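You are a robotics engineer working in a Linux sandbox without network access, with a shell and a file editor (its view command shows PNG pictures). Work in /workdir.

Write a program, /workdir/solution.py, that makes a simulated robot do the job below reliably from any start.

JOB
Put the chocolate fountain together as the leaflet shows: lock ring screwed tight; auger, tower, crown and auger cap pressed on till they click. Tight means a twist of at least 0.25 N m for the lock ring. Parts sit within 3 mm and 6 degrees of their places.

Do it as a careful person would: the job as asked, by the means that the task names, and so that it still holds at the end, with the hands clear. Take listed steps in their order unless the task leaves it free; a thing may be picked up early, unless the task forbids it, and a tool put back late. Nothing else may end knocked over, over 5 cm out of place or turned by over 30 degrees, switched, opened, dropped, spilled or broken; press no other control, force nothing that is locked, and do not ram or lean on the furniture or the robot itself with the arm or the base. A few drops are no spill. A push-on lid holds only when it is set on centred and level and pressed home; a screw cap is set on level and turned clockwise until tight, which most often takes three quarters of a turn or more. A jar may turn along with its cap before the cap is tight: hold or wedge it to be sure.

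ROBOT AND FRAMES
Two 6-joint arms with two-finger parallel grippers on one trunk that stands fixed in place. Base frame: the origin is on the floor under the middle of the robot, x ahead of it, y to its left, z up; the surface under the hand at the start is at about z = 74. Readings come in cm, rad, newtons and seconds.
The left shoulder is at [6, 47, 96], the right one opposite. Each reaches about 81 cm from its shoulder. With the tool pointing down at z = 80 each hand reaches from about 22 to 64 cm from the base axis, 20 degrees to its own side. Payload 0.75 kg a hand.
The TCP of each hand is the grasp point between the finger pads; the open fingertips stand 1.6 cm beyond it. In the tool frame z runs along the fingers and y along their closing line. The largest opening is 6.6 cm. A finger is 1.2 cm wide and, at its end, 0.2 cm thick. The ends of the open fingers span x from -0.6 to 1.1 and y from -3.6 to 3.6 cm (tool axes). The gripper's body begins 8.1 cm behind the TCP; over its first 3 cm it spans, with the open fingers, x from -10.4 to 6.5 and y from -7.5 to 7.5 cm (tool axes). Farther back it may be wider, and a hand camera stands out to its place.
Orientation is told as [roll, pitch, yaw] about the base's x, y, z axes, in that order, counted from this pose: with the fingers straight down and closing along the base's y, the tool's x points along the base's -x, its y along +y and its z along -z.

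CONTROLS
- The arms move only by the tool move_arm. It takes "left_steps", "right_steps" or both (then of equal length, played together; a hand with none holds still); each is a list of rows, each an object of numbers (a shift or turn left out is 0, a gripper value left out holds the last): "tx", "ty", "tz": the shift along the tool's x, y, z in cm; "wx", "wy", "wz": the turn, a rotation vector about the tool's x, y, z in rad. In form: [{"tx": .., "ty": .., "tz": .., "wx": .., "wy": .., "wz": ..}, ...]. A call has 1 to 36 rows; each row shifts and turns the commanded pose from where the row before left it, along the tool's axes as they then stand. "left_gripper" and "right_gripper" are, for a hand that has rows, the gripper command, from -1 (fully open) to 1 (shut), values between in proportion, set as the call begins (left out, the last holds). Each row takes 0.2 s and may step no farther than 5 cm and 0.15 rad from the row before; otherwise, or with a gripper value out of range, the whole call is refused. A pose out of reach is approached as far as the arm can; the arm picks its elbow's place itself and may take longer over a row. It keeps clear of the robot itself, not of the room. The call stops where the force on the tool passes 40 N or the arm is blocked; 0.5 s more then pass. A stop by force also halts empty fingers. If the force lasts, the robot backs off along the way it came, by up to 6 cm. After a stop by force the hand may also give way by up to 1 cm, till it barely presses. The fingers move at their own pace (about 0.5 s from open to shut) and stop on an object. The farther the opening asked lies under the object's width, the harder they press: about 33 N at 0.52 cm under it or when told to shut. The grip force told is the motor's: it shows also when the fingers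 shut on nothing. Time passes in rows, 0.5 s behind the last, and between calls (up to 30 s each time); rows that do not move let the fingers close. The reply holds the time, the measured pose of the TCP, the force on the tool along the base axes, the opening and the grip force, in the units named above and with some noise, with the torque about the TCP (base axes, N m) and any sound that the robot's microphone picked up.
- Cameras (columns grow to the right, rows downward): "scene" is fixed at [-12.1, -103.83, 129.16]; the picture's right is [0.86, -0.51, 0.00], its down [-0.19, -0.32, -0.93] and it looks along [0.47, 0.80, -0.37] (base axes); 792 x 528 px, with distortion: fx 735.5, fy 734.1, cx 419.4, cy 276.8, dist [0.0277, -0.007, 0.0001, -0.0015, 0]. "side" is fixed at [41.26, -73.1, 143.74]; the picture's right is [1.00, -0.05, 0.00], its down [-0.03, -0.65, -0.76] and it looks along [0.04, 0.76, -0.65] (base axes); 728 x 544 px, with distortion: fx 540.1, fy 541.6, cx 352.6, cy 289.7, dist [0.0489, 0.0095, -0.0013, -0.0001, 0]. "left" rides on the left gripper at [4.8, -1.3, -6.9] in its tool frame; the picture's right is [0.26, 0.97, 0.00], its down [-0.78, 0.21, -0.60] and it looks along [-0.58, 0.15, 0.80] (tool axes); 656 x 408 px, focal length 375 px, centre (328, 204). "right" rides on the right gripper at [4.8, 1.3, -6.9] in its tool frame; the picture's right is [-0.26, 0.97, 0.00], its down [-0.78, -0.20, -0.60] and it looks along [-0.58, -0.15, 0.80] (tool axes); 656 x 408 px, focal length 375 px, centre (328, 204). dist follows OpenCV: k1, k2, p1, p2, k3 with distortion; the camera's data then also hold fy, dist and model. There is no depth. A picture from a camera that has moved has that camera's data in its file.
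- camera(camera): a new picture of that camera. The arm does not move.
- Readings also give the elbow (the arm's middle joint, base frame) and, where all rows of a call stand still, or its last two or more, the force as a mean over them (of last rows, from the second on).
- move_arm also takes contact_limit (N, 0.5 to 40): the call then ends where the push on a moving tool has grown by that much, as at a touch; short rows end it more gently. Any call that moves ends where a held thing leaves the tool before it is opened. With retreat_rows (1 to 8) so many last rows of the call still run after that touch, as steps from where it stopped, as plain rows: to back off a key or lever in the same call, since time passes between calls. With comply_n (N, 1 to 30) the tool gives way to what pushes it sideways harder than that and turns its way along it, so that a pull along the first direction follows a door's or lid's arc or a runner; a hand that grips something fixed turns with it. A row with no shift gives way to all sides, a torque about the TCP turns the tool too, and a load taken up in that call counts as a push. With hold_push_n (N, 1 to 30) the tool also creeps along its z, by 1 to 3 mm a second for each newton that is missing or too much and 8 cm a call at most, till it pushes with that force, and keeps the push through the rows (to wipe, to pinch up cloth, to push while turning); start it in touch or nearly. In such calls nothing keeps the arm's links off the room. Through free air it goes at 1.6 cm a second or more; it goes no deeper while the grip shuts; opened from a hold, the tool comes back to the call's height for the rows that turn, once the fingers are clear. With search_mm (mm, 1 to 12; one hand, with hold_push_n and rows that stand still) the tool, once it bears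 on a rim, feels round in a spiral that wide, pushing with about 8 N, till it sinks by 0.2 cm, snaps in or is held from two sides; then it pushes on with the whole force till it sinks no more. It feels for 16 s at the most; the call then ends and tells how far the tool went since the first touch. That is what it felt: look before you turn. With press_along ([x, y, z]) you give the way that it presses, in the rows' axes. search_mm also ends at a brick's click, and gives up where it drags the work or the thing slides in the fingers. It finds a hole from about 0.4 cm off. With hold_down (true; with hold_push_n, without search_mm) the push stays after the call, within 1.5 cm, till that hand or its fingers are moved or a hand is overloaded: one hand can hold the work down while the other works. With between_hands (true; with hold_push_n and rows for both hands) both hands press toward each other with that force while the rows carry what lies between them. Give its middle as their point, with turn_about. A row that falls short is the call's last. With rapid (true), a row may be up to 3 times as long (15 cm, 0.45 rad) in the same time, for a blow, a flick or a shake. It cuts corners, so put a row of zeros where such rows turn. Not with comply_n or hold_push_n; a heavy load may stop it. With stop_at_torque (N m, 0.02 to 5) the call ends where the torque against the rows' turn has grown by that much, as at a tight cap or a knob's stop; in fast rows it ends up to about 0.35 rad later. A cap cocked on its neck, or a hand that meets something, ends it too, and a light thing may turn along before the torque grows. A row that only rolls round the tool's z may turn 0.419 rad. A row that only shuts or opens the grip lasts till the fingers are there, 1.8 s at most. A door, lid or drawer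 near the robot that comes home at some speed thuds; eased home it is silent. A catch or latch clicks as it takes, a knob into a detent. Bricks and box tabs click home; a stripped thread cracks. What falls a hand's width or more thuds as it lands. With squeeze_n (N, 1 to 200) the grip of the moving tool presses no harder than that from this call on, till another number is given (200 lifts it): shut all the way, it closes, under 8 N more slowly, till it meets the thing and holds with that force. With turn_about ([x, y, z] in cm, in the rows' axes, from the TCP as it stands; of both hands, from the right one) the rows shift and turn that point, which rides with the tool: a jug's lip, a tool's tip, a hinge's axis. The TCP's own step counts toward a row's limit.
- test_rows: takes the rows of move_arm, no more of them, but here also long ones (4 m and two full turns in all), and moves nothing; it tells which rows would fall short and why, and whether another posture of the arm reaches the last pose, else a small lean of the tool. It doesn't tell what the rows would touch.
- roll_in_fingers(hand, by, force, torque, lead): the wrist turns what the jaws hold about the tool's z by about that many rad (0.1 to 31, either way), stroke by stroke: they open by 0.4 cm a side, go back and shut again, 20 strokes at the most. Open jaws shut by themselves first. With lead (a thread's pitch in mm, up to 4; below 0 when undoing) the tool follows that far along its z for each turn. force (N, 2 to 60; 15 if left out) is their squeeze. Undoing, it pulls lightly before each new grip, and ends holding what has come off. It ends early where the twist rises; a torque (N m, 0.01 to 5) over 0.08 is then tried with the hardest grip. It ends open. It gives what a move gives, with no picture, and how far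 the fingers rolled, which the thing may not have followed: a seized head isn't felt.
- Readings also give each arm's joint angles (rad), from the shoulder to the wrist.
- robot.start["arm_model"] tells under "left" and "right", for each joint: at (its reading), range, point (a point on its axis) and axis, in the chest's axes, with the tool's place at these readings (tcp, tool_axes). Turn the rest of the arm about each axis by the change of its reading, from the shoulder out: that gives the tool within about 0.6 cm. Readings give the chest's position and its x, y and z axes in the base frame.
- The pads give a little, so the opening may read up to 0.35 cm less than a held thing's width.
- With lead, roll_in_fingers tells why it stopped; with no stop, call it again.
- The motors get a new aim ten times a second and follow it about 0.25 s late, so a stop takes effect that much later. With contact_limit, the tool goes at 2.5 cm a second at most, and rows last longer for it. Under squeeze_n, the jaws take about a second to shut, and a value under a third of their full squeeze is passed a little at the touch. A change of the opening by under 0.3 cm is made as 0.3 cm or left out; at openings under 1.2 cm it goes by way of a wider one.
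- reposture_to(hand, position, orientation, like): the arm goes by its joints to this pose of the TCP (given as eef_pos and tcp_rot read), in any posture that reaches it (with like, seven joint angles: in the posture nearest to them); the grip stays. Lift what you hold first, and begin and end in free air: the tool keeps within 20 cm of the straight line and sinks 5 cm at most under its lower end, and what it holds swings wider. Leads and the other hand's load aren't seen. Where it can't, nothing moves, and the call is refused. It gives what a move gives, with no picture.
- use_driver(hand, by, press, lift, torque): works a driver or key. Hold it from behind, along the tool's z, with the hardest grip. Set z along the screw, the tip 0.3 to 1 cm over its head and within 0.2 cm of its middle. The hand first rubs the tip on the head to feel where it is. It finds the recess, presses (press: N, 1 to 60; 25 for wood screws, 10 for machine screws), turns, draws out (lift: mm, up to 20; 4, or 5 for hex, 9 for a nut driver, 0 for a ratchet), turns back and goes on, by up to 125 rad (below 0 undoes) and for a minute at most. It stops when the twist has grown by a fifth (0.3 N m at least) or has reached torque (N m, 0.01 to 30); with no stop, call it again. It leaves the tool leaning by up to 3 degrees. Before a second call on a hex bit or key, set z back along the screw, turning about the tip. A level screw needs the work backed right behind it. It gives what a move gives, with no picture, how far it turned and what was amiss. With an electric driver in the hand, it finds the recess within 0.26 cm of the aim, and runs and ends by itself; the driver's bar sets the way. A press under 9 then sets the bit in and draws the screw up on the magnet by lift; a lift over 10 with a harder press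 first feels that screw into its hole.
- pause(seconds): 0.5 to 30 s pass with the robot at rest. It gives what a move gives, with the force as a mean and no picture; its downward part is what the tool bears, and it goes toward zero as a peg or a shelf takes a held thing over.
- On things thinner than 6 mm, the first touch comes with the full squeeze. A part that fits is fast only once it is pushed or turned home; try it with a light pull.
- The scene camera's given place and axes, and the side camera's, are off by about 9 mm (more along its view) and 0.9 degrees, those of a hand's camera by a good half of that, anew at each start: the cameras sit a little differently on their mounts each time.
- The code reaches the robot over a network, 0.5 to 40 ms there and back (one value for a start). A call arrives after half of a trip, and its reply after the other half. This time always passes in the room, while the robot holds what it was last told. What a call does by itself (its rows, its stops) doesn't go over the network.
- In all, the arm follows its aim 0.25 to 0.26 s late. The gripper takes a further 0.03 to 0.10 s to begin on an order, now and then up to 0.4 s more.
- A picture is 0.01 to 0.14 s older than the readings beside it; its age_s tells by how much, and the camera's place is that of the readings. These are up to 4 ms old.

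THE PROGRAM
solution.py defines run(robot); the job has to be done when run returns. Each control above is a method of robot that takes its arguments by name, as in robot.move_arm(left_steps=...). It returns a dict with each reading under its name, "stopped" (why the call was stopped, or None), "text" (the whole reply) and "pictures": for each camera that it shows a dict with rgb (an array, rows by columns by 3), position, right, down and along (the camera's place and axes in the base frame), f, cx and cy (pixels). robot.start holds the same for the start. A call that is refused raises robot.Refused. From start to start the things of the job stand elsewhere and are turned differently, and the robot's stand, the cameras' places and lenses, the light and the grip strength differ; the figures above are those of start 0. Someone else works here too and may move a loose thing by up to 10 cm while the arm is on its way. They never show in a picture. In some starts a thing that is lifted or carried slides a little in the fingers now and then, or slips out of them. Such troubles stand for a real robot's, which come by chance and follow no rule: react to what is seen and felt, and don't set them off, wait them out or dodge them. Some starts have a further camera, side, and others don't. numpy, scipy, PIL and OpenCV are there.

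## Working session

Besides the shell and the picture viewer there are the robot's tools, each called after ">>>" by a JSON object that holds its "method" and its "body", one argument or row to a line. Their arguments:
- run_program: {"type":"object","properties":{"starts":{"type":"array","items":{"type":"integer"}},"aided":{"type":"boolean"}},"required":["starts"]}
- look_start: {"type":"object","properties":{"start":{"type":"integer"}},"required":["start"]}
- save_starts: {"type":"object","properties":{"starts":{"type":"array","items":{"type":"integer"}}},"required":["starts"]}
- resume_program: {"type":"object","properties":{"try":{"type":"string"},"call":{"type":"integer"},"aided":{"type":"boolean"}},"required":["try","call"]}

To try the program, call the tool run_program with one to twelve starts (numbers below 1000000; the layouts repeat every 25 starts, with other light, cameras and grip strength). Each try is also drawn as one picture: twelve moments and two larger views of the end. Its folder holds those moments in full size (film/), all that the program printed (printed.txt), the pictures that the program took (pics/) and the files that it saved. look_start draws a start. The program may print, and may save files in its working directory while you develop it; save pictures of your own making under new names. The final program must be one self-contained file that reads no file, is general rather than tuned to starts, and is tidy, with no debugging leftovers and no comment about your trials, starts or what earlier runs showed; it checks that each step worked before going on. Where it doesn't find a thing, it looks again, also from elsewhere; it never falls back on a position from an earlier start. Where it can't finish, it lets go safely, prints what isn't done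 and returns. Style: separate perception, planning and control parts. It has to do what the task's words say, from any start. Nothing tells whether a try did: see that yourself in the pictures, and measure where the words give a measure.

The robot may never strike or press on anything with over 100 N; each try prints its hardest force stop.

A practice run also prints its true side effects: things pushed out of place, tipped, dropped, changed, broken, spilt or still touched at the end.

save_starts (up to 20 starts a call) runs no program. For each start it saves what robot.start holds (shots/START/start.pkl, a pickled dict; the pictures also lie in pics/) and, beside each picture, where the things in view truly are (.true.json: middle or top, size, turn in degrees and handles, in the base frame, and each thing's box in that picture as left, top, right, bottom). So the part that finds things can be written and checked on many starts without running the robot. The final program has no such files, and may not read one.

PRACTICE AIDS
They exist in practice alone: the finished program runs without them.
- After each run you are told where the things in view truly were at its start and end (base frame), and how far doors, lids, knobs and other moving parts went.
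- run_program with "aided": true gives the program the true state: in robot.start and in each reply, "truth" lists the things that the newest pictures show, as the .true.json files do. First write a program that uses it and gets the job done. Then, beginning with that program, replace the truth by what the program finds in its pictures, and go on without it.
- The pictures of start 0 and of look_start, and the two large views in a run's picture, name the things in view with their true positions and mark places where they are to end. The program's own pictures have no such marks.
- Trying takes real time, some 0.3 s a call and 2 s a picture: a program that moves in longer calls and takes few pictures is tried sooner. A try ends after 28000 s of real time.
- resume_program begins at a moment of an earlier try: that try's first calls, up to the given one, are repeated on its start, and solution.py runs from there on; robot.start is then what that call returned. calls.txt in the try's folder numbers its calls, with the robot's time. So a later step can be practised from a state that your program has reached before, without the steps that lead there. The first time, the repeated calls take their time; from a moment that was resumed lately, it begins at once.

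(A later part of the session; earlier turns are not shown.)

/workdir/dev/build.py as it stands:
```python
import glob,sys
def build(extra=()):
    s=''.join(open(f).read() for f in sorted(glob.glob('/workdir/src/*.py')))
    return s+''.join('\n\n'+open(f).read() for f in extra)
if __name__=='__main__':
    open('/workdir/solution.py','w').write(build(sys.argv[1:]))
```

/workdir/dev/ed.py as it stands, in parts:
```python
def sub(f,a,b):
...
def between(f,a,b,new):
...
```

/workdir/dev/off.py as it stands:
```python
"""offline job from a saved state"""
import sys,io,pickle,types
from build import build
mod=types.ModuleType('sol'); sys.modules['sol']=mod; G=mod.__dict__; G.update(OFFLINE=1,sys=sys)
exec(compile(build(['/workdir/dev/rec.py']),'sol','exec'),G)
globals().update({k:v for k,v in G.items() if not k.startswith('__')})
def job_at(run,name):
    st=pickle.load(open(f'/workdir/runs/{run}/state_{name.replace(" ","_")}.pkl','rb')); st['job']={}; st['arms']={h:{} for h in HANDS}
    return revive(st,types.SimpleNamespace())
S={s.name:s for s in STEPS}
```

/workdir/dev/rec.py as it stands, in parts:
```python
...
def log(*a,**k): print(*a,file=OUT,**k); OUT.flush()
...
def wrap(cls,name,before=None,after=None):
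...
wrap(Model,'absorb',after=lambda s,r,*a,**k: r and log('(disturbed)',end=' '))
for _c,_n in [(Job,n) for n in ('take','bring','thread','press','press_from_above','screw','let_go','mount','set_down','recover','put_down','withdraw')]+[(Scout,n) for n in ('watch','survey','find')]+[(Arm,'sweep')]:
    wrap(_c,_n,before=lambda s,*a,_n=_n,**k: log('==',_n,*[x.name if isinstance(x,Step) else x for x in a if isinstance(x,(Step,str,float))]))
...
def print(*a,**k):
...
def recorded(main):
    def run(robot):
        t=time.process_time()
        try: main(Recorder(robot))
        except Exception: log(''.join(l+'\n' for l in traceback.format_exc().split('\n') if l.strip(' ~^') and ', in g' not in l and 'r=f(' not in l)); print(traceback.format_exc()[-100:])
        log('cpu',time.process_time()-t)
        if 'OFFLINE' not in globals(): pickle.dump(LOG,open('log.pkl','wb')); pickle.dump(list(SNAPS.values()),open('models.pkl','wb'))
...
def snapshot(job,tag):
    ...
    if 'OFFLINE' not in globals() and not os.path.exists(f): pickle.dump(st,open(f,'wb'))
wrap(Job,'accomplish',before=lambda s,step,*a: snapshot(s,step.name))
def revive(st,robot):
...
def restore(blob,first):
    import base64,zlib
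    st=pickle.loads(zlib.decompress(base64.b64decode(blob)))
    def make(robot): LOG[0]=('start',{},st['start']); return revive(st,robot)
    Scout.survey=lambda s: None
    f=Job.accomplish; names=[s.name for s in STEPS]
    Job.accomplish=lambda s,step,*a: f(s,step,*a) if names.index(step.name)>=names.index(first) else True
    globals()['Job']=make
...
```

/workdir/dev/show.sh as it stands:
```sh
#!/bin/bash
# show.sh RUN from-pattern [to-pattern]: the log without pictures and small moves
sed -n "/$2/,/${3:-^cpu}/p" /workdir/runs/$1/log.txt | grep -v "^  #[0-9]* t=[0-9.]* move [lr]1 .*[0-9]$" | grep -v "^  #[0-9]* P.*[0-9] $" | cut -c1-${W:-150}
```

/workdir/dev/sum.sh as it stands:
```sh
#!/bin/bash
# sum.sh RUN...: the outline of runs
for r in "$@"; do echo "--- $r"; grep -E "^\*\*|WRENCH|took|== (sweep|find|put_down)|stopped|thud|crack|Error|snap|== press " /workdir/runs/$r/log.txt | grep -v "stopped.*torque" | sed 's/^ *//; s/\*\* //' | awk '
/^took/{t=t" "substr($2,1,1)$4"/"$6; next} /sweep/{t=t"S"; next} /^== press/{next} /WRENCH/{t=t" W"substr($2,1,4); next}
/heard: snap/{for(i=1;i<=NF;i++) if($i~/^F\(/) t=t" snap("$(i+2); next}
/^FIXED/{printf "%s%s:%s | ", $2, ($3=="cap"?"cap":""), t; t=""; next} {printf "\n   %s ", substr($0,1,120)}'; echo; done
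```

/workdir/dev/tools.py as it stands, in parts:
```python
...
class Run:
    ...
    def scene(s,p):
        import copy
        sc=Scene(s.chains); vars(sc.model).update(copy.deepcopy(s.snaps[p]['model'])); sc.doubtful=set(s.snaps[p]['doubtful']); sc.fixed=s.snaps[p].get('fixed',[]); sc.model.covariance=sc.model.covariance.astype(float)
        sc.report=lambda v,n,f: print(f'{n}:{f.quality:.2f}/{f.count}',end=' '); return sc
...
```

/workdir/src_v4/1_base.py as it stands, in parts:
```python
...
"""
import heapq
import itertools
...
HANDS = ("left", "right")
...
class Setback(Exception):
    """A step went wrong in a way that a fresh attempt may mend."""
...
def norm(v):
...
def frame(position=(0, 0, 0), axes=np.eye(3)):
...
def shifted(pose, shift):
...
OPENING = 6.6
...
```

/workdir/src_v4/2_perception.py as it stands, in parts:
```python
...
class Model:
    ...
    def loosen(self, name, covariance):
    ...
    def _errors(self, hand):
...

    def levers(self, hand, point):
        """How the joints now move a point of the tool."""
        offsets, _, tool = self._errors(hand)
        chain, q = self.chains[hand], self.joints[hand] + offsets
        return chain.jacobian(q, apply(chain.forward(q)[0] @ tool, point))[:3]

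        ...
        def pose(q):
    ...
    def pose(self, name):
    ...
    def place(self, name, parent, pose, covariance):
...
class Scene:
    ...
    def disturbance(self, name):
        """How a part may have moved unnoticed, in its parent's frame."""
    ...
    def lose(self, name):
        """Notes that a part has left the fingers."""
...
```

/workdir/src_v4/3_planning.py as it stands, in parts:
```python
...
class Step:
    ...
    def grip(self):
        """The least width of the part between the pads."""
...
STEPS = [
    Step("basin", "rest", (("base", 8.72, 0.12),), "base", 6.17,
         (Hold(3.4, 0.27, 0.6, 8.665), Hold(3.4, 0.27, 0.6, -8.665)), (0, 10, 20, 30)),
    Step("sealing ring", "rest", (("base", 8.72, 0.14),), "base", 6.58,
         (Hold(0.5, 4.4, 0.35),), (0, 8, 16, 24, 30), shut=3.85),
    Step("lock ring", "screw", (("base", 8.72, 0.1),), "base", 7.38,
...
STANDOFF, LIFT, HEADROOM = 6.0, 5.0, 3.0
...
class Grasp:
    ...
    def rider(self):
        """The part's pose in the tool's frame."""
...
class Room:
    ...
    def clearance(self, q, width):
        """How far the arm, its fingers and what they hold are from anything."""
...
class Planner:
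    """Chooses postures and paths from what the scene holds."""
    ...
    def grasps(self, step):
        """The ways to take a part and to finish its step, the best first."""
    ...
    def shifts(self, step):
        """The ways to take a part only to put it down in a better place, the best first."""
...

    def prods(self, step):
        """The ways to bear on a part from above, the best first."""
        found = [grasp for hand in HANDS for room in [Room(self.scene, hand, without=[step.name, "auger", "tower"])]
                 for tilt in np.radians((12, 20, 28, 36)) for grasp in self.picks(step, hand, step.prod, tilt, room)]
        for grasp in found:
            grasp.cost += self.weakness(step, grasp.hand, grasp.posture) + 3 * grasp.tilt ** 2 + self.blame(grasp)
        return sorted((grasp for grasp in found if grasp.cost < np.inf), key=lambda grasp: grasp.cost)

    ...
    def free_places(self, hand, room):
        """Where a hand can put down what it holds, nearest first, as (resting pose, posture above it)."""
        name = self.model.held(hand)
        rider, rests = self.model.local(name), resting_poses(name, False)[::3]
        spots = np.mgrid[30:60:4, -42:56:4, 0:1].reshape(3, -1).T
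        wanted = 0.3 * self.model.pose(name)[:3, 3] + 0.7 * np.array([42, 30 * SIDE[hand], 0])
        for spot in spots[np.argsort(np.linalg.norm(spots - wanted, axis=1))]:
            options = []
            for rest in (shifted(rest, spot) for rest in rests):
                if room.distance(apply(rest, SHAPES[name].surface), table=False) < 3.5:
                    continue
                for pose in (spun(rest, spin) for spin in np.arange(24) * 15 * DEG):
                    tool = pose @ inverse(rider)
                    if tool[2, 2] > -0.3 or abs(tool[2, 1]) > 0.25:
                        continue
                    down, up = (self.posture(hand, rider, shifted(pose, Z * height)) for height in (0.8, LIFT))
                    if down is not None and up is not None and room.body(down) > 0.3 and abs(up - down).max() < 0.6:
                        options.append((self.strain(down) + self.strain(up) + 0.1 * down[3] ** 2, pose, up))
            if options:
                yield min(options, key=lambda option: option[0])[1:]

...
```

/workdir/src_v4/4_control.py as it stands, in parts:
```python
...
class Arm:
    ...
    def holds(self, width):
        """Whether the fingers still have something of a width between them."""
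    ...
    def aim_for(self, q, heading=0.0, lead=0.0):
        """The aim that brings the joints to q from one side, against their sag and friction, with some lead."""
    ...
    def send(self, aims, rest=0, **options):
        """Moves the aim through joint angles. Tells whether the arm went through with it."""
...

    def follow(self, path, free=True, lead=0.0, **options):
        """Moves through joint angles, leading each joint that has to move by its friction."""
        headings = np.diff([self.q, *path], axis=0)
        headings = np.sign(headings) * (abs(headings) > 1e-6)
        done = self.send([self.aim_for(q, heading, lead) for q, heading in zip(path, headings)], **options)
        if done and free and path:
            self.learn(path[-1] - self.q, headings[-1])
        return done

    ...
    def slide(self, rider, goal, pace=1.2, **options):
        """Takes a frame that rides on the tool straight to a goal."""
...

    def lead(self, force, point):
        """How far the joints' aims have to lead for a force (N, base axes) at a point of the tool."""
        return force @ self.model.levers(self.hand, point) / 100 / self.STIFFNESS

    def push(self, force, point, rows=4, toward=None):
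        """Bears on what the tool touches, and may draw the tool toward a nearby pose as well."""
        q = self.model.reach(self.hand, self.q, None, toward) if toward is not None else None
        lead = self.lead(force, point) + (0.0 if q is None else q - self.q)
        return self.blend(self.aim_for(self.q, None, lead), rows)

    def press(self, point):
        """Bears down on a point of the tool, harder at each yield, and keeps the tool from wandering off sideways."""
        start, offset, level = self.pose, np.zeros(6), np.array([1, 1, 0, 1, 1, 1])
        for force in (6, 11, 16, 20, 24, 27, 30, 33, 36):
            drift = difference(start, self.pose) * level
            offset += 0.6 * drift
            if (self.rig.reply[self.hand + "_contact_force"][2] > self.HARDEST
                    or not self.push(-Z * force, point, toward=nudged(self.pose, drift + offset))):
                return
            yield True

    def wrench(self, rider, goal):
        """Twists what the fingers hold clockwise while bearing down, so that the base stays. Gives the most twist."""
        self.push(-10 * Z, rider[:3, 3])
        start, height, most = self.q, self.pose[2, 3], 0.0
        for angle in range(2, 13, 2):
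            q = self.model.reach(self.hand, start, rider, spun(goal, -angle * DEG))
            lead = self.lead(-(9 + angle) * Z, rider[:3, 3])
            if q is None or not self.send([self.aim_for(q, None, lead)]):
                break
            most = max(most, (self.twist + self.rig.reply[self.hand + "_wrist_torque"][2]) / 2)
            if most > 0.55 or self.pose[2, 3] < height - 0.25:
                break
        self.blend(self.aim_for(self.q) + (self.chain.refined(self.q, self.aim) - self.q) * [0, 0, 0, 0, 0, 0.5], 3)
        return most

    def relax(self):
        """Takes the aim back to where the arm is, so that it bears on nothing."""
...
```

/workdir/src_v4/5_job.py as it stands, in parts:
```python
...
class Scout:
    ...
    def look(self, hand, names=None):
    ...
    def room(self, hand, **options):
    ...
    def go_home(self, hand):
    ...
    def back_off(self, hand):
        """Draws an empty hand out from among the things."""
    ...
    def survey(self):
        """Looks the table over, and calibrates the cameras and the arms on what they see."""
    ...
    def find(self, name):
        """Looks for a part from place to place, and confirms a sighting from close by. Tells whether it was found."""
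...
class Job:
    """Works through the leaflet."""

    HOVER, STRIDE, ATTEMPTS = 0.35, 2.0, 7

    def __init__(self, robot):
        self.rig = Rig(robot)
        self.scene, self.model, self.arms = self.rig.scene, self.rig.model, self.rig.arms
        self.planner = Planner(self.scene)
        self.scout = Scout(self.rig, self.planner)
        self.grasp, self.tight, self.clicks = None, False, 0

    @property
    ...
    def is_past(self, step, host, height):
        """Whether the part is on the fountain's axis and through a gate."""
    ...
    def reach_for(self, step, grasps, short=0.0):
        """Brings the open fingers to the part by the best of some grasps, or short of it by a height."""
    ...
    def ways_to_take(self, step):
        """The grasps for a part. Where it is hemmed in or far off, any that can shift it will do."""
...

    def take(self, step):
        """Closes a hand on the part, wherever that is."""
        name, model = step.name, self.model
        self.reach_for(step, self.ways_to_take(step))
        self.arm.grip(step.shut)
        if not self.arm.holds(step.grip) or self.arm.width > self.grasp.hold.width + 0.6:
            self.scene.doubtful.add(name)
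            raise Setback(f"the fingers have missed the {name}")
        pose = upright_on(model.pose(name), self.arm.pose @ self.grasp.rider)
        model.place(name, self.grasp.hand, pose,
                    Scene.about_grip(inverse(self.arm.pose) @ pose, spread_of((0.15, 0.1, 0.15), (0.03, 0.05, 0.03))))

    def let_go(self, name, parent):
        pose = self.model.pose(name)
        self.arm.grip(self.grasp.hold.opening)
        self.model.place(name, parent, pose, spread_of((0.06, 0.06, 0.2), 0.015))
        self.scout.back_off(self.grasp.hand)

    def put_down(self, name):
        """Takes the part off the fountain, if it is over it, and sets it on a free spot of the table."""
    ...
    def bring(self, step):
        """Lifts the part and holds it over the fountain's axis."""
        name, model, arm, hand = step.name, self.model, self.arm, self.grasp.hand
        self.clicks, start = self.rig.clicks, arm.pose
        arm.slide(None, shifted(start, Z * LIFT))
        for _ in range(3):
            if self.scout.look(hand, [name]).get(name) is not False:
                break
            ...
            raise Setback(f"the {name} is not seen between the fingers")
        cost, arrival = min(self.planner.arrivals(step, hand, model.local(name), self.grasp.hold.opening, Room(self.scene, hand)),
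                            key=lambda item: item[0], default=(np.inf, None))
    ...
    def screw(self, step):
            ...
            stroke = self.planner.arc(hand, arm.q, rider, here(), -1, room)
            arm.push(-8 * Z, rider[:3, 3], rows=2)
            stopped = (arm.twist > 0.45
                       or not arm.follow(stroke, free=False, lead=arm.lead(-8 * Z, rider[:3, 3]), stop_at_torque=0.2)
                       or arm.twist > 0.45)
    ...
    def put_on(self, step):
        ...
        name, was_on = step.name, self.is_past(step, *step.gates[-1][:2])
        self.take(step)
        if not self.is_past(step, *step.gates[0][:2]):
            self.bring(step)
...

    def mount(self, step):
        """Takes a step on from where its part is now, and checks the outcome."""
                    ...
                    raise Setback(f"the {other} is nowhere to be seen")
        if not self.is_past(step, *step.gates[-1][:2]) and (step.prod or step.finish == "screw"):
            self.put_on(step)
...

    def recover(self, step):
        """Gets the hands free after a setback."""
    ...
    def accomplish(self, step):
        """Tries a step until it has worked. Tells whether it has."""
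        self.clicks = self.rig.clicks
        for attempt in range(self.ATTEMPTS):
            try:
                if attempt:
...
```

```bash
cd /workdir/dev; head -30 ../src/1_base.py; grep -n "levers\|\.lead(\|lead=" ../src/*.py; cat > e1.py <<'E'
from ed import *
sub('P','''    def levers(self, hand, point):
        """How the joints now move a point of the tool."""
        offsets, _, tool = self._errors(hand)
        chain, q = self.chains[hand], self.joints[hand] + offsets
''','''    def levers(self, hand, q, point):
        """How the joints, at readings q, move a point of the tool."""
        offsets, _, tool = self._errors(hand)
        chain, q = self.chains[hand], q + offsets
''')
sub('C','''    def follow(self, path, free=True, lead=0.0, **options):
        """Moves through joint angles, leading each joint that has to move by its friction."""
        headings = np.diff([self.q, *path], axis=0)
        headings = np.sign(headings) * (abs(headings) > 1e-6)
        done = self.send([self.aim_for(q, heading, lead) for q, heading in zip(path, headings)], **options)
''','''    def follow(self, path, free=True, force=0.0, point=Z, **options):
        """Moves through joint angles, leading each joint by its friction, and bearing down with a force at a point."""
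        headings = np.diff([self.q, *path], axis=0)
        headings = np.sign(headings) * (abs(headings) > 1e-6)
        done = self.send([self.aim_for(q, heading, self.lead(q, force, point)) for q, heading in zip(path, headings)],
                         **options)
''')
sub('C','''    def lead(self, force, point):
        """How far the joints' aims have to lead for a force (N, base axes) at a point of the tool."""
        return force @ self.model.levers(self.hand, point) / 100 / self.STIFFNESS
''','''    def lead(self, q, force, point):
        """How far the joints' aims have to lead q for a downward force (N) at a point of the tool."""
        return -force * self.model.levers(self.hand, q, point)[2] / 100 / self.STIFFNESS
''')
sub('C','"""Bears on what the tool touches,','"""Bears down on what the tool touches,')
sub('C','lead = self.lead(force, point) +','lead = self.lead(self.q, force, point) +')
sub('C','self.push(-Z * force, point,','self.push(force, point,')
sub('C','self.push(-10 * Z, rider[:3, 3])','self.push(10, rider[:3, 3])')
sub('C','''            lead = self.lead(-(9 + angle) * Z, rider[:3, 3])
            if q is None or not self.send([self.aim_for(q, None, lead)]):
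''','''            if q is None or not self.send([self.aim_for(q, None, self.lead(q, 9 + angle, rider[:3, 3]))]):
''')
sub('J','arm.push(-8 * Z, rider[:3, 3], rows=2)','arm.push(8, rider[:3, 3], rows=2)')
sub('J','lead=arm.lead(-8 * Z, rider[:3, 3]), stop_at_torque','force=8, point=rider[:3, 3], stop_at_torque')

# look ahead
sub('L','''    def prods(self, step):''','''    def foreseen(self, step):
        """A planner for the scene as it will be when a step's turn has come."""
        scene = copy.deepcopy(self.scene)
        for earlier in STEPS[:STEPS.index(step)]:
            scene.model.place(earlier.name, "base", scene.model.pose(earlier.host) @ frame(Z * earlier.seat), 0.0)
        return Planner(scene)

    def is_cut_off(self, step):
        """Whether the fountain will grow into the way to a part that can be taken now."""
        now, later = (min((grasp.cost for grasp in planner.shifts(step)), default=np.inf)
                      for planner in (self, self.foreseen(step)))
        return now + 1.5 < later

    def prods(self, step):''')
sub('L','''        wanted = 0.3 * self.model.pose(name)[:3, 3]''','''        shoulder, base = self.model.chains[hand].shoulder * [1, 1, 0], self.model.pose("base")[:3, 3] * [1, 1, 0]
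        ways = shoulder + np.linspace(0, 1, 30)[:, None, None] * (spots - shoulder)
        spots = spots[np.linalg.norm(ways - base, axis=2).min(0) > 17]
        wanted = 0.3 * self.model.pose(name)[:3, 3]''')
sub('L','''"""Where a hand can put down what it holds, nearest first, as (resting pose, posture above it)."""''',
 '''"""Where a hand can put down what it holds, not behind the fountain, as (resting pose, posture above it)."""''')
sub('B','import heapq','import copy\nimport heapq')

sub('J','''    HOVER, STRIDE, ATTEMPTS = 0.35, 2.0, 7
''','''    HOVER, STRIDE = 0.35, 2.0
''')
sub('J','''self.grasp, self.tight, self.clicks = None, False, 0''','''self.grasp, self.upset, self.tight, self.clicks = None, None, False, 0''')
sub('J','''    def take(self, step):
        """Closes a hand on the part, wherever that is."""
        name, model = step.name, self.model
        self.reach_for(step, self.ways_to_take(step))
''','''    def take(self, step, grasps):
        """Closes a hand on the part by the best of some grasps."""
        name, model = step.name, self.model
        self.reach_for(step, grasps)
''')
sub('J','''    def let_go(self, name, parent):''','''    def lift(self, name):
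        """Lifts the part, and makes sure that it has come along."""
        arm, hand, start = self.arm, self.grasp.hand, self.arm.pose
        arm.slide(None, shifted(start, Z * LIFT))
        for _ in range(3):
            if self.scout.look(hand, [name]).get(name) is not False:
                return
            self.model.loosen(name, 3 * self.scene.disturbance(name))
        arm.slide(None, start, free=False)
        self.let_go(name, None)
        self.scene.lose(name)
        raise Setback(f"the {name} is not seen between the fingers")

    def let_go(self, name, parent):''')
between('J','''        self.clicks, start = self.rig.clicks, arm.pose''','''        cost, arrival =''','''        self.clicks = self.rig.clicks
        self.lift(name)
''')
sub('J','''        self.take(step)
''','''        self.take(step, self.ways_to_take(step))
''')
between('J','''    def mount(self, step):''','''        if not self.is_past(step, *step.gates[-1][:2]) and (step.prod''','''    def locate(self, name):
        """Makes sure that the places of a part and of the base are known, and looks for whatever else is in doubt."""
        for other in ["base", name, *self.scene.doubtful]:
            if other not in self.model.parents or other in self.scene.doubtful:
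                if not self.scout.find(other) and other in (name, "base"):
                    raise Setback(f"the {other} is nowhere to be seen")

    def make_ready(self, step):
        """Finds a part, and moves it aside while that can be done if the fountain is going to cut it off."""
        self.locate(step.name)
        if self.planner.is_cut_off(step):
            self.take(step, self.planner.shifts(step))
            self.lift(step.name)
            self.put_down(step.name)

    def mount(self, step):
        """Takes a step on from where its part is now, and checks the outcome."""
        name, scene = step.name, self.scene
        self.locate(name)
''')
between('J','''    def recover(self, step):''','''def run(robot)''','''    def free_hands(self, step):
        """Gets the hands free after a setback in a step."""
        name, scout = step.name, self.scout
        if self.model.parents.get(name) in HANDS and not self.arm.holds(step.grip):
            self.scene.lose(name)
        if self.model.parents.get(name) in HANDS:
            self.arm.relax()
            if self.is_past(step, *step.gates[-1][:2]):
                return self.let_go(name, "base")
            return self.put_down(name)
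        for hand, arm in self.arms.items():
            if arm.width < OPENING - 0.2 or scout.room(hand).clearance(arm.q, arm.width) < 1.5:
                arm.grip(max(arm.width, self.grasp.hold.opening if self.grasp else OPENING))
                scout.back_off(hand)

    def withdraw(self, step):
        for hand in HANDS:
            self.scout.go_home(hand)

    def accomplish(self, action, step, attempts):
        """Tries an action for a step until it has worked, freeing the hands after each setback. Tells whether it has."""
        self.clicks = self.rig.clicks
        for _ in range(attempts):
            try:
                if self.upset:
                    self.free_hands(self.upset)
                self.upset = None
                action(step)
                return True
            except Setback as setback:
                print(f"{step.name}: {setback}")
                self.planner.failures += [self.grasp] * bool(self.grasp)
                self.upset = self.upset or step
        return False

    def run(self):
        self.scout.survey()
        for step in STEPS:
            self.accomplish(self.make_ready, step, 2)
        for step in STEPS:
            if not self.accomplish(self.mount, step, 8):
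                break
        self.accomplish(self.withdraw, step, 4)
        undone = [step.name for step in STEPS if step.name not in self.scene.fixed]
        print("Not put on: " + ", ".join(undone) if undone else "The fountain is put together.")


''')
R='/workdir/dev/rec.py'
sub(R,"'recover','put_down'","'free_hands','put_down'")
sub(R,"wrap(Job,'accomplish',before=lambda s,step,*a: snapshot(s,step.name))","wrap(Job,'accomplish',before=lambda s,action,step,*a: snapshot(s,step.name if a[0]>4 else 'ready' if a[0]<3 else 'end'))\nwrap(Planner,'is_cut_off',after=lambda s,r,step: r and log('** CUT OFF',step.name))")
sub(R,"Job.accomplish=lambda s,step,*a: f(s,step,*a) if names.index(step.name)>=names.index(first) else True","Job.accomplish=lambda s,action,step,*a: f(s,action,step,*a) if first=='ready' or a[0]>2 and names.index(step.name)>=names.index(first) else True")
E
python e1.py && cat > t_str.py <<'E'
from off import *
import time
for run in sys.argv[1:]:
    job=job_at(run,'basin'); t=time.time()
    r=[st.name for st in STEPS if st.name in job.model.parents and job.planner.is_cut_off(st)]
    sys.stdout.write(f'{run} {r} {time.time()-t:.0f}s\n')
E
python t_str.py 026_start12 026_start7 026_start10 026_start6 023_start2 023_start3 023_start4 024_start5 024_start1 025_start11
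```

```text
"""Puts the chocolate fountain together with two arms.

Perception  fits the parts' outlines to the hand cameras' pictures. One Kalman filter holds
            the parts' poses and the errors of both arms, which it learns along the way.
Planning    picks grasps, viewpoints and paths that are in reach and clear of everything.
Control     moves the soft arms joint by joint against their friction, and presses.
Job         goes through the leaflet's steps and checks each before it begins the next.

Lengths are in cm, angles in rad, and poses are 4 x 4 matrices in the base frame.
"""
import heapq
import itertools
from dataclasses import dataclass

import cv2
import numpy as np
from scipy.ndimage import distance_transform_edt, grey_closing, grey_opening
from scipy.spatial import cKDTree
from scipy.spatial.transform import Rotation

TABLE = 74.0
HANDS = ("left", "right")
SIDE = {"left": 1.0, "right": -1.0}
OTHER = {"left": "right", "right": "left"}
X, Y, Z = np.eye(3)
DOWNWARD = np.diag([-1.0, 1.0, -1.0])
DEG = np.pi / 180


class Setback(Exception):
../src/2_perception.py:256:    def levers(self, hand, point):
../src/4_control.py:71:    def aim_for(self, q, heading=0.0, lead=0.0):
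../src/4_control.py:127:    def follow(self, path, free=True, lead=0.0, **options):
../src/4_control.py:169:                levers = slopes * used
../src/4_control.py:170:                moves = np.linalg.solve(levers.T @ levers + 100 * np.eye(6), levers.T @ error)
../src/4_control.py:171:                choices.append((norm(levers @ moves - error) ** 2 + (scatter ** 2 + 0.05) @ used
../src/4_control.py:178:        return force @ self.model.levers(self.hand, point) / 100 / self.STIFFNESS
../src/4_control.py:183:        lead = self.lead(force, point) + (0.0 if q is None else q - self.q)
../src/4_control.py:203:            lead = self.lead(-(9 + angle) * Z, rider[:3, 3])
../src/5_job.py:394:                       or not arm.follow(stroke, free=False, lead=arm.lead(-8 * Z, rider[:3, 3]), stop_at_torque=0.2)
** CUT OFF lock ring
026_start12 ['lock ring'] 18s
026_start7 [] 18s
026_start10 [] 16s
026_start6 [] 18s
023_start2 [] 23s
023_start3 [] 19s
023_start4 [] 17s
024_start5 [] 21s
024_start1 [] 16s
025_start11 [] 23s
```

```bash
cd /workdir/dev; python build.py rec.py; python -c "import ast;ast.parse(open('/workdir/solution.py').read())"
```

```text
(no output)
```

>>> {"method": "run_program", "body": {
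  "starts": [12,8,25,26,27,28],
  "aided": true
}}

```text
start 12: the program ran to its end; ended at 693 s after 650 calls; force stops 0; side effects: none; picture: runs/027_start12/film.png
truly, at the start (base frame, cm): fountain base middle [43.9, 13.8, 79.0], turned 79.0 degrees; fountain basin middle [36.7, 33.7, 76.0], turned 95.0 degrees; sealing ring middle [57.5, 24.7, 74.4], turned -82.0 degrees; large tier middle [34.5, -8.3, 75.8], turned 81.0 degrees; medium tier middle [54.8, -11.3, 75.5], turned -12.0 degrees; small tier middle [32.7, -33.5, 75.3], turned 95.0 degrees; lock ring middle [59.2, 6.9, 74.7], turned -48.0 degrees; auger middle [64.6, 32.4, 82.8], turned 102.0 degrees; fountain tower middle [64.4, -27.0, 76.2], turned 170.0 degrees; fountain crown middle [42.5, -27.9, 75.3], turned -128.0 degrees; auger cap middle [51.5, 27.0, 74.9], turned -155.0 degrees; auger block middle [64.6, 32.4, 74.9], turned -78.0 degrees
truly, at the end (base frame, cm): fountain base middle [43.8, 13.7, 79.0], turned 78.0 degrees; fountain basin middle [43.8, 13.8, 82.2], turned 75.0 degrees; sealing ring middle [43.8, 13.8, 81.0], turned -113.0 degrees; large tier middle [43.8, 13.7, 86.5], turned 49.0 degrees; medium tier middle [43.8, 13.6, 90.2], turned 15.0 degrees; small tier middle [43.8, 13.8, 93.7], turned -115.0 degrees; lock ring middle [43.8, 13.7, 82.1], turned -38.0 degrees; auger middle [43.8, 13.7, 90.9], turned 75.0 degrees; fountain tower middle [43.8, 13.7, 89.6], turned -121.0 degrees; fountain crown middle [43.8, 13.7, 96.7], turned -99.0 degrees; auger cap middle [43.8, 13.7, 99.1], turned -121.0 degrees; basket slat middle [43.5, -45.7, 76.4], turned 0.0 degrees; basket slat middle [43.5, -48.9, 76.4], turned 0.0 degrees; basket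 slat middle [43.5, -52.1, 76.4], turned 0.0 degrees; slat block middle [43.5, -50.5, 74.9], turned -90.0 degrees; basket slat middle [43.5, -55.3, 76.4], turned 0.0 degrees
The fountain is put together.

start 8: the program ran to its end; ended at 723 s after 700 calls; force stops 0; side effects: none; picture: runs/027_start8/film.png
truly, at the start (base frame, cm): fountain base middle [52.5, 6.1, 79.0], turned 165.0 degrees; fountain basin middle [35.7, 43.6, 76.0], turned 105.0 degrees; sealing ring middle [32.7, 0.6, 74.4], turned 149.0 degrees; large tier middle [36.9, -13.6, 75.8], turned 177.0 degrees; medium tier middle [54.4, -13.8, 75.5], turned 35.0 degrees; small tier middle [32.8, -30.6, 75.3], turned -126.0 degrees; lock ring middle [38.0, 9.9, 74.7], turned 28.0 degrees; auger middle [51.0, 40.6, 82.8], turned 88.0 degrees; fountain tower middle [65.4, -32.3, 76.2], turned -47.0 degrees; fountain crown middle [49.3, -27.0, 75.3], turned -134.0 degrees; auger cap middle [55.8, 26.1, 74.9], turned -54.0 degrees; auger block middle [51.0, 40.6, 74.9], turned -92.0 degrees; basket slat middle [43.5, -45.7, 76.4], turned 0.0 degrees; basket slat middle [43.5, -48.9, 76.4], turned 0.0 degrees
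truly, at the end (base frame, cm): fountain base middle [51.4, 6.0, 79.0], turned 160.0 degrees; fountain basin middle [51.3, 6.1, 82.2], turned 58.0 degrees; sealing ring middle [51.4, 6.0, 81.0], turned 168.0 degrees; large tier middle [51.4, 6.0, 86.5], turned 167.0 degrees; medium tier middle [51.4, 6.0, 90.2], turned 54.0 degrees; small tier middle [51.4, 6.0, 93.7], turned 15.0 degrees; lock ring middle [51.4, 6.0, 82.1], turned 22.0 degrees; auger middle [51.4, 6.0, 90.9], turned 61.0 degrees; fountain tower middle [51.4, 6.0, 89.6], turned -138.0 degrees; fountain crown middle [51.4, 6.0, 96.7], turned -119.0 degrees; auger cap middle [51.4, 6.0, 99.1], turned -66.0 degrees; basket slat middle [43.5, -45.7, 76.4], turned 0.0 degrees; basket slat middle [43.5, -48.9, 76.4], turned 0.0 degrees; basket slat middle [43.5, -52.1, 76.4], turned 0.0 degrees; slat block middle [43.5, -50.5, 74.9], turned -90.0 degrees; basket slat middle [43.5, -55.3, 76.4], turned 0.0 degrees
crown: the base is not where it should be
The fountain is put together.

start 25: the program ran to its end; ended at 665 s after 645 calls; force stops 0; side effects: none; picture: runs/027_start25/film.png
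truly, at the start (base frame, cm): fountain base middle [46.5, 5.0, 79.0], turned -90.0 degrees; fountain basin middle [39.7, 26.4, 76.0], turned -85.0 degrees; sealing ring middle [65.2, 22.1, 74.4], turned 129.0 degrees; large tier middle [36.8, -15.9, 75.8], turned 98.0 degrees; medium tier middle [52.9, -12.1, 75.5], turned -83.0 degrees; small tier middle [33.9, -33.1, 75.3], turned -45.0 degrees; lock ring middle [47.6, 48.0, 74.7], turned -170.0 degrees; auger middle [61.3, 36.9, 82.8], turned 74.0 degrees; fountain tower middle [46.5, -34.3, 76.2], turned -166.0 degrees; fountain crown middle [65.4, -32.5, 75.3], turned -178.0 degrees; auger cap middle [53.7, 20.4, 74.9], turned 37.0 degrees; fountain leaflet middle [73.8, -6.0, 87.3], turned -85.0 degrees; basket slat middle [43.5, -45.7, 76.4], turned 0.0 degrees
truly, at the end (base frame, cm): fountain base middle [46.3, 4.9, 79.0], turned -93.0 degrees; fountain basin middle [46.3, 4.8, 82.2], turned -98.0 degrees; sealing ring middle [46.3, 4.9, 81.0], turned 98.0 degrees; large tier middle [46.2, 4.9, 86.5], turned 74.0 degrees; medium tier middle [46.3, 4.9, 90.2], turned -61.0 degrees; small tier middle [46.3, 4.9, 93.7], turned 92.0 degrees; lock ring middle [46.3, 4.9, 82.1], turned 146.0 degrees; auger middle [46.3, 4.9, 90.9], turned 33.0 degrees; fountain tower middle [46.3, 4.9, 89.6], turned -136.0 degrees; fountain crown middle [46.3, 4.9, 96.7], turned -139.0 degrees; auger cap middle [46.3, 4.9, 99.1], turned 34.0 degrees; basket slat middle [43.5, -45.7, 76.4], turned 0.0 degrees; basket slat middle [43.5, -48.9, 76.4], turned 0.0 degrees; basket slat middle [43.5, -52.1, 76.4], turned 0.0 degrees; slat block middle [43.5, -50.5, 74.9], turned -90.0 degrees; basket slat middle [43.5, -55.3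, 76.4], turned 0.0 degrees
The fountain is put together.

start 26: the program ran to its end; ended at 676 s after 654 calls; force stops 0; side effects: none; picture: runs/027_start26/film.png
truly, at the start (base frame, cm): fountain base middle [34.7, 3.9, 79.0], turned -29.0 degrees; fountain basin middle [36.3, 26.0, 76.0], turned 172.0 degrees; sealing ring middle [62.3, 9.8, 74.4], turned 117.0 degrees; large tier middle [33.8, -17.9, 75.8], turned 97.0 degrees; medium tier middle [58.3, -13.4, 75.5], turned 66.0 degrees; small tier middle [39.9, -36.0, 75.3], turned 72.0 degrees; lock ring middle [72.8, 30.7, 74.7], turned 33.0 degrees; auger middle [51.5, 33.3, 82.8], turned 93.0 degrees; fountain tower middle [49.5, -22.1, 76.2], turned 157.0 degrees; fountain crown middle [51.6, 1.3, 75.3], turned -87.0 degrees; auger cap middle [59.9, 42.9, 74.9], turned -64.0 degrees; auger block middle [51.5, 33.3, 74.9], turned -87.0 degrees; basket slat middle [43.5, -45.7, 76.4], turned 0.0 degrees
truly, at the end (base frame, cm): fountain base middle [34.7, 3.9, 79.0], turned -28.0 degrees; fountain basin middle [34.6, 3.9, 82.2], turned 163.0 degrees; sealing ring middle [34.6, 3.9, 81.0], turned 64.0 degrees; large tier middle [34.7, 3.9, 86.5], turned 70.0 degrees; medium tier middle [34.7, 3.9, 90.2], turned 95.0 degrees; small tier middle [34.7, 3.9, 93.7], turned 133.0 degrees; lock ring middle [34.7, 3.9, 82.1], turned -4.0 degrees; auger middle [34.7, 3.9, 90.9], turned 46.0 degrees; fountain tower middle [34.7, 3.9, 89.6], turned 152.0 degrees; fountain crown middle [34.7, 3.9, 96.7], turned -117.0 degrees; auger cap middle [34.7, 3.9, 99.1], turned -108.0 degrees; basket slat middle [43.5, -45.7, 76.4], turned 0.0 degrees; basket slat middle [43.5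, -48.9, 76.4], turned 0.0 degrees; basket slat middle [43.5, -52.1, 76.4], turned 0.0 degrees; slat block middle [43.5, -50.5, 74.9], turned -90.0 degrees; basket slat middle [43.5, -55.3, 76.4], turned 0.0 degrees
The fountain is put together.

start 27: the program ran to its end; ended at 741 s after 720 calls; force stops 0; side effects: none; picture: runs/027_start27/film.png
truly, at the start (base frame, cm): fountain base middle [50.9, 5.9, 79.0], turned -73.0 degrees; fountain basin middle [35.7, 42.8, 76.0], turned 106.0 degrees; sealing ring middle [61.5, 29.4, 74.4], turned 16.0 degrees; large tier middle [32.0, -18.6, 75.8], turned -5.0 degrees; medium tier middle [49.8, -22.0, 75.5], turned 55.0 degrees; small tier middle [33.7, -32.8, 75.3], turned -150.0 degrees; lock ring middle [51.9, 30.4, 74.7], turned 143.0 degrees; auger middle [51.2, 41.9, 82.8], turned 85.0 degrees; fountain tower middle [64.9, -39.4, 76.2], turned 144.0 degrees; fountain crown middle [34.0, 5.6, 75.3], turned 24.0 degrees; auger cap middle [48.4, 20.0, 74.9], turned 36.0 degrees; auger block middle [51.2, 41.9, 74.9], turned -95.0 degrees; basket slat middle [43.5, -45.7, 76.4], turned 0.0 degrees; basket slat middle [43.5, -48.9, 76.4], turned 0.0 degrees
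truly, at the end (base frame, cm): fountain base middle [50.9, 6.0, 79.0], turned -72.0 degrees; fountain basin middle [51.0, 6.0, 82.2], turned 60.0 degrees; sealing ring middle [50.9, 5.9, 81.0], turned -10.0 degrees; large tier middle [51.0, 5.9, 86.5], turned -105.0 degrees; medium tier middle [50.9, 6.0, 90.2], turned 75.0 degrees; small tier middle [50.9, 6.0, 93.7], turned -10.0 degrees; lock ring middle [50.9, 6.0, 82.1], turned 81.0 degrees; auger middle [50.9, 6.0, 90.9], turned 41.0 degrees; fountain tower middle [50.9, 6.0, 89.6], turned 49.0 degrees; fountain crown middle [50.9, 6.0, 96.7], turned 42.0 degrees; auger cap middle [50.9, 6.0, 99.1], turned 24.0 degrees; basket slat middle [43.5, -45.7, 76.4], turned 0.0 degrees; basket slat middle [43.5, -48.9, 76.4], turned 0.0 degrees; basket slat middle [43.5, -52.1, 76.4], turned 0.0 degrees; slat block middle [43.5, -50.5, 74.9], turned -90.0 degrees; basket slat middle [43.5, -55.3, 76.4], turned 0.0 degrees
tower: the tower has slipped out of the fingers
The fountain is put together.

start 28: the program ran to its end; ended at 635 s after 627 calls; force stops 0; side effects: none; picture: runs/027_start28/film.png
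truly, at the start (base frame, cm): fountain base middle [46.3, 9.4, 79.0], turned -84.0 degrees; fountain basin middle [38.5, 28.0, 76.0], turned 90.0 degrees; sealing ring middle [59.3, 38.1, 74.4], turned -131.0 degrees; large tier middle [37.8, -15.6, 75.8], turned 70.0 degrees; medium tier middle [55.7, -8.1, 75.5], turned 0.0 degrees; small tier middle [36.9, -30.9, 75.3], turned -16.0 degrees; lock ring middle [59.0, 24.4, 74.7], turned 101.0 degrees; auger middle [39.4, 45.1, 82.8], turned 72.0 degrees; fountain tower middle [50.5, -30.5, 76.2], turned -176.0 degrees; fountain crown middle [72.3, -21.2, 75.3], turned 43.0 degrees; auger cap middle [48.1, 50.3, 74.9], turned 69.0 degrees; auger block middle [39.4, 45.1, 74.9], turned -108.0 degrees
truly, at the end (base frame, cm): fountain base middle [46.3, 9.4, 79.0], turned -84.0 degrees; fountain basin middle [46.2, 9.4, 82.2], turned 85.0 degrees; sealing ring middle [46.3, 9.4, 81.0], turned -173.0 degrees; large tier middle [46.3, 9.3, 86.5], turned 89.0 degrees; medium tier middle [46.3, 9.4, 90.2], turned 10.0 degrees; small tier middle [46.3, 9.4, 93.7], turned -7.0 degrees; lock ring middle [46.3, 9.4, 82.1], turned 79.0 degrees; auger middle [46.3, 9.4, 90.9], turned 31.0 degrees; fountain tower middle [46.3, 9.4, 89.6], turned -117.0 degrees; fountain crown middle [46.3, 9.4, 96.7], turned 84.0 degrees; auger cap middle [46.3, 9.4, 99.1], turned 26.0 degrees; auger block middle [39.4, 45.1, 74.9], turned -108.0 degrees; basket slat middle [43.5, -45.7, 76.4], turned 0.0 degrees; basket slat middle [43.5, -48.9, 76.4], turned 0.0 degrees; basket slat middle [43.5, -52.1, 76.4], turned 0.0 degrees; slat block middle [43.5, -50.5, 74.9], turned -90.0 degrees
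The fountain is put together.
```

```bash
cd /workdir/dev; ./sum.sh 027_start{12,8,25,26,27,28}; W=170 ./show.sh 027_start27 "== mount tower" "== bring tower" | head -30;  grep -n -B12 -A25 "SAID tower" ../runs/027_start27/log.txt | cut -c1-170
```

```text
--- 027_start12

   CUT OFF lock ring 
   == put_down lock ring basin: l30/0.9 l0/0.0 | sealing: l0/0.3S | lock: l24/0.0 l16/1.2 W0.67 | auger: l60/0.0 snap(23) | tower: r65/0.6 snap(23) | large: r60/0.7 | medium: r55/0.5 | small: r50/2.3S | crown: r50/1.3S l12/0.1 snap(17) | augercap: l20/0.1 l12/0.1 snap(18) | 
   SAID The fountain is put together. 
--- 027_start8
basin: l10/0.0 | sealing: l16/0.0 | lock: l24/0.0 l30/3.2 W0.31 W0.64 | auger: l90/0.0 snap(22) | tower: r-90/3.4 snap(19) | large: r55/0.4 | medium: r55/0.2 | small: r50/0.6S | 
   SAID crown: the base is not where it should be 
   == put_down crown 
   == find base crown: r50/0.3 r45/2.0 l28/0.7 snap(16) | augercap: l30/0.0S l28/0.7 snap(16) | 
   SAID The fountain is put together. 
--- 027_start25
basin: l10/0.0 | sealing: l24/0.7S | lock: l8/0.0 l8/2.0 W0.48 | auger: l75/0.0 snap(13) | tower: r65/0.9 snap(19) | large: r55/0.6S | medium: r50/0.2 | small: r45/0.4 | crown: r45/0.0S l20/0.4 snap(23) | augercap: l30/0.1 l20/0.5 snap(19) | 
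   SAID The fountain is put together. 
--- 027_start26
basin: l10/0.0 | sealing: l30/3.4 | lock: l35/3.7S l8/1.2 W0.56 | auger: l60/0.0SS snap(20) | tower: r-75/1.2 snap(18) | large: r55/0.6 | medium: r50/0.1 | small: r45/0.0 | crown: r45/0.7 l12/0.1 snap(16) | augercap: l10/0.0 l12/0.1 snap(20) | 
   SAID The fountain is put together. 
--- 027_start27
basin: l10/0.0 | sealing: l16/0.0 | lock: l16/0.1 l16/2.9 W0.60 | auger: l90/0.0 snap(18) | 
   #336 t=391.9 repo r0 (67.31 -22.01 91.68) F(-12 -8 -2) T0.05 w 0.0 25.5 heard: thud stopped (right hand): the held thing 
   SAID tower: the tower has slipped out of the fingers 
   == find tower tower: r65/0.6 r65/2.2 snap(18) | large: r55/0.7 | medium: r55/0.2 | small: r50/0.7 | crown: l30/0.0 l28/0.7 snap(13) | augercap: l40/0.0S l28/0.7 snap(25) | 
   SAID The fountain is put together. 
--- 027_start28
basin: l0/0.0 | sealing: l0/0.0 | lock: l8/0.0 l8/1.2 W0.89 | auger: l15/0.0 snap(24) | tower: r65/0.6 snap(20) | large: l55/0.4 | medium: r55/0.2 | small: r50/0.4 | crown: r50/0.5 l12/0.2 snap(19) | augercap: l20/0.0 l20/0.4 snap(19) | 
   SAID The fountain is put together. 
== mount tower
== take tower
  #324 t=380.1 repo l0 (28.22 39.82 105.98) F(-2 -0 -4) T0.09 w 2.77 0.1
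  #326 t=383.1 repo r0 (63.06 -37.70 81.67) F(-10 -3 2) T-0.07 w 6.19 0.0
  #328 t=384.4 move r3 (64.60 -38.61 78.82) F(-9 -2 1) T-0.09 w 6.19 0.0
  #330 t=385.7 move r3 (65.75 -39.07 76.69) F(-10 -2 3) T-0.04 w 6.19 0.2
    settled True (0.02 0.08 0.00) (-0.1 -0.2) q (16 54 66 -38 47 -106)
    took right tilt 65 cost 0.6
== bring tower
== mount tower
== find tower
  #341 t=398.2 repo l0 (28.26 39.80 105.96) F(6 -2 3) T0.12 w 6.17 0.1
  #343 t=401.0 repo r0 (59.18 -30.56 96.38) F(3 0 -3) T0.05 w 6.59 0.2
  #344 P127 r 
  #345 t=403.6 repo r0 (27.91 -40.85 106.23) F(6 1 2) T-0.06 w 6.59 0.0
  #347 t=405.9 repo l0 (30.26 43.77 105.91) F(-5 -1 -4) T0.09 w 6.57 0.1
  #349 t=408.2 repo l0 (50.11 43.60 105.89) F(-11 0 -5) T-0.06 w 6.57 0.1
  #350 P129 l 
  #351 t=410.0 repo l0 (50.05 33.21 105.93) F(11 -4 4) T0.09 w 6.57 0.0
  #353 t=412.3 repo l0 (54.12 33.35 106.03) F(-11 4 -4) T0.14 w 6.57 0.1
  #355 t=415.2 repo l0 (41.91 23.26 106.09) F(8 -6 2) T0.06 w 6.57 0.1
  #357 t=418.4 repo l0 (26.31 33.78 105.95) F(3 -4 3) T-0.07 w 6.57 0.1
  #359 t=420.5 repo l0 (30.28 33.75 105.88) F(-5 3 -3) T-0.09 w 6.57 0.2
  #361 t=422.2 repo l0 (28.37 39.88 105.91) F(4 -2 3) T-0.07 w 6.57 0.1
  #363 t=423.9 repo r0 (29.80 -39.71 106.05) F(-5 -1 -4) T0.07 w 6.59 0.1
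  #365 t=426.6 repo r0 (49.51 -49.23 106.25) F(-13 0 -6) T-0.08 w 6.59 0.0
  #366 P137 r 
  #367 t=429.0 repo r0 (45.86 -29.45 105.70) F(12 4 4) T0.06 w 6.59 0.0
  #369 t=431.4 repo r0 (45.95 -19.63 106.04) F(11 8 4) T-0.09 w 6.59 0.0
  #371 t=435.4 repo r0 (26.35 -9.60 106.12) F(5 9 3) T0.07 w 6.59 0.0
619-  #329 P124 r tower:0.89/345 
620-  #330 t=385.7 move r3 (65.75 -39.07 76.69) F(-10 -2 3) T-0.04 w 6.19 0.2
621-  #331 P125 r tower:0.95/365 
622-  #332 t=386.6 move r1 (65.75 -39.24 76.75) F(-2 -0 0) T0.05 w 6.19 0.1
623-    settled True (0.02 0.08 0.00) (-0.1 -0.2) q (16 54 66 -38 47 -106)
624-    took right tilt 65 cost 0.6
625-  #333 t=388.1 move r1 (65.78 -39.34 76.79) F(1 1 1) T0.03 w 4.09 32.6
626-== bring tower
627-  #334 t=389.6 move r5 (65.78 -39.30 81.88) F(7 2 -5) T0.01 w 4.09 33.1
628-  #335 P126 r tower:0.82/352 
629-REFUSED reposture_to it found no way there; nothing moved
630-  #336 t=391.9 repo r0 (67.31 -22.01 91.68) F(-12 -8 -2) T0.05 w 0.0 25.5 heard: thud stopped (right hand): the held thing left the tool; the commanded pose is now th
631:** SAID tower: the tower has slipped out of the fingers
632-== free_hands tower
633-  #337 t=392.9 move l1 (28.23 39.82 106.03) F(0 -0 1) T-0.01 w 6.17 0.1
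634-  #338 t=394.4 move l5 (29.28 38.91 111.42) F(-5 2 -5) T-0.06 w 6.17 0.1
635-  #339 t=395.5 move r1 (67.54 -22.62 91.69) F(-6 -3 -0) T-0.08 w 6.17 0.1
636-  #340 t=397.1 move r5 (65.02 -23.58 97.94) F(13 4 1) T0.09 w 6.17 0.0
637-== mount tower
638-== find tower
639-  #341 t=398.2 repo l0 (28.26 39.80 105.96) F(6 -2 3) T0.12 w 6.17 0.1
640-  #342 t=399.1 move r1 (64.89 -23.69 97.86) F(5 2 -2) T0.08 w 6.59 0.0
641-  #343 t=401.0 repo r0 (59.18 -30.56 96.38) F(3 0 -3) T0.05 w 6.59 0.2
642-  #344 P127 r 
643-  #345 t=403.6 repo r0 (27.91 -40.85 106.23) F(6 1 2) T-0.06 w 6.59 0.0
644-  #346 t=404.9 move l1 (28.27 39.78 105.92) F(0 -0 0) T0.01 w 6.57 0.0
645-  #347 t=405.9 repo l0 (30.26 43.77 105.91) F(-5 -1 -4) T0.09 w 6.57 0.1
646-  #348 P128 l auger cap:1.00/25 
647-  #349 t=408.2 repo l0 (50.11 43.60 105.89) F(-11 0 -5) T-0.06 w 6.57 0.1
648-  #350 P129 l 
649-  #351 t=410.0 repo l0 (50.05 33.21 105.93) F(11 -4 4) T0.09 w 6.57 0.0
650-  #352 P130 l basin:1.00/29 auger cap:1.00/26 
651-  #353 t=412.3 repo l0 (54.12 33.35 106.03) F(-11 4 -4) T0.14 w 6.57 0.1
652-  #354 P131 l basin:1.00/35 
653-  #355 t=415.2 repo l0 (41.91 23.26 106.09) F(8 -6 2) T0.06 w 6.57 0.1
654-  #356 P132 l base:0.73/82 basin:0.82/250 lock ring:0.72/71 auger cap:1.00/26 auger:0.86/94 
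655-  #357 t=418.4 repo l0 (26.31 33.78 105.95) F(3 -4 3) T-0.07 w 6.57 0.1
656-  #358 P133 l base:0.66/77 basin:0.80/130 large tier:0.91/79 crown:0.72/123 lock ring:0.87/55 auger cap:1.00/26 
```

```bash
cd /workdir/dev; grep -n -B22 -A25 "SAID crown" ../runs/027_start8/log.txt | cut -c1-190
```

```text
931-== mount crown
932-== take crown
933-  #546 t=583.9 repo l0 (28.10 40.02 105.85) F(1 -1 -3) T0.04 w 6.58 0.1
934-  #547 t=584.8 move r1 (48.21 1.42 99.14) F(7 7 -2) T0.01 w 6.58 0.0
935-  #548 t=586.7 repo r0 (45.22 -29.98 81.10) F(5 2 -5) T-0.03 w 6.58 0.0
936-  #549 P236 r crown:0.86/333 
937-  #550 t=587.9 move r3 (47.45 -29.01 78.59) F(-4 -2 4) T-0.03 w 6.58 0.0
938-  #551 P237 r crown:0.83/462 
939-  #552 t=589.2 move r3 (49.17 -27.95 77.19) F(-4 -3 4) T0.05 w 6.58 0.1
940-  #553 P238 r crown:0.92/556 
941-    settled True (0.06 0.07 -0.03) (0.0 0.1) q (21 33 126 -11 -30 7)
942-    took right tilt 50 cost 0.3
943-  #554 t=590.7 move r1 (49.18 -27.83 77.15) F(-3 -2 5) T0.01 w 5.26 32.8
944-== bring crown
945-  #555 t=592.3 move r5 (49.26 -27.85 82.19) F(5 1 -6) T-0.03 w 5.26 32.9
946-  #556 P239 r crown:0.90/425 
947-  #557 t=594.6 repo r0 (47.00 2.30 129.51) F(-0 -1 -5) T0.05 w 5.26 32.7
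948-  #558 t=596.6 repo r0 (51.19 5.37 105.58) F(-10 -11 -5) T-0.01 w 5.26 32.9
949-  #559 P240 r crown:0.91/424 
950-  #560 P241 l basin:0.62/29 NOT ['basin']
951-  #561 P242 r crown:0.90/424 
952-  #562 P243 l basin:0.62/29 NOT ['basin']
953:** SAID crown: the base is not where it should be
954-== free_hands crown
955-  #563 t=598.2 move r3 (51.23 5.42 105.97) F(3 4 2) T0.03 w 5.26 33.6
956-== put_down crown
957-  #564 t=599.6 repo r0 (46.06 -0.60 109.99) F(6 8 3) T-0.01 w 5.26 32.9
958-REFUSED reposture_to it found no way there; nothing moved
959-  #565 t=600.9 repo r0 (48.41 -6.26 94.38) F(1 0 2) T0.03 w 5.26 33.2
960-  #566 t=602.2 repo r0 (46.05 -18.48 82.29) F(2 1 3) T-0.02 w 5.26 32.8
961-  #567 P244 r crown:0.89/424 
962-  #568 t=604.6 move r9 (46.08 -18.58 77.19) F(-4 -3 6) T0.00 w 5.26 32.1
963-== let_go crown
964-  #569 t=605.6 move r1 (46.04 -18.60 77.08) F(-4 -4 3) T0.02 w 6.56 0.1
965-  #570 t=607.1 move r5 (42.14 -20.86 80.72) F(5 2 -4) T0.01 w 6.56 0.2
966-== mount crown
967-== find base
968-  #571 t=610.6 repo r0 (28.11 -39.63 105.96) F(-1 1 -4) T-0.07 w 6.56 0.0
969-  #572 t=612.5 repo l0 (42.40 13.96 103.89) F(-7 8 -3) T-0.03 w 6.58 0.1
970-  #573 P245 l auger cap:1.00/26 
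971-basin:0.78/189   #574 t=613.7 repo l0 (44.72 11.89 99.82) F(-8 8 -3) T0.09 w 6.58 0.0
972-  #575 P246 l basin:0.85/196 large tier:0.95/61 medium tier:0.79/67 small tier:0.75/161 tower:0.77/70 auger cap:1.00/28 auger:0.88/58 
973-== take crown
974-  #576 t=617.1 repo l0 (28.04 39.99 105.84) F(4 -4 2) T0.10 w 6.58 0.1
975-  #577 t=620.5 repo r0 (42.58 -20.64 81.52) F(2 0 3) T0.03 w 6.56 0.1
976-  #578 P247 r crown:0.87/333 
977-  #579 t=621.7 move r3 (44.76 -19.35 79.07) F(-3 -3 2) T-0.01 w 6.56 0.0
978-  #580 P248 r basin:0.69/26 crown:0.88/455 
```

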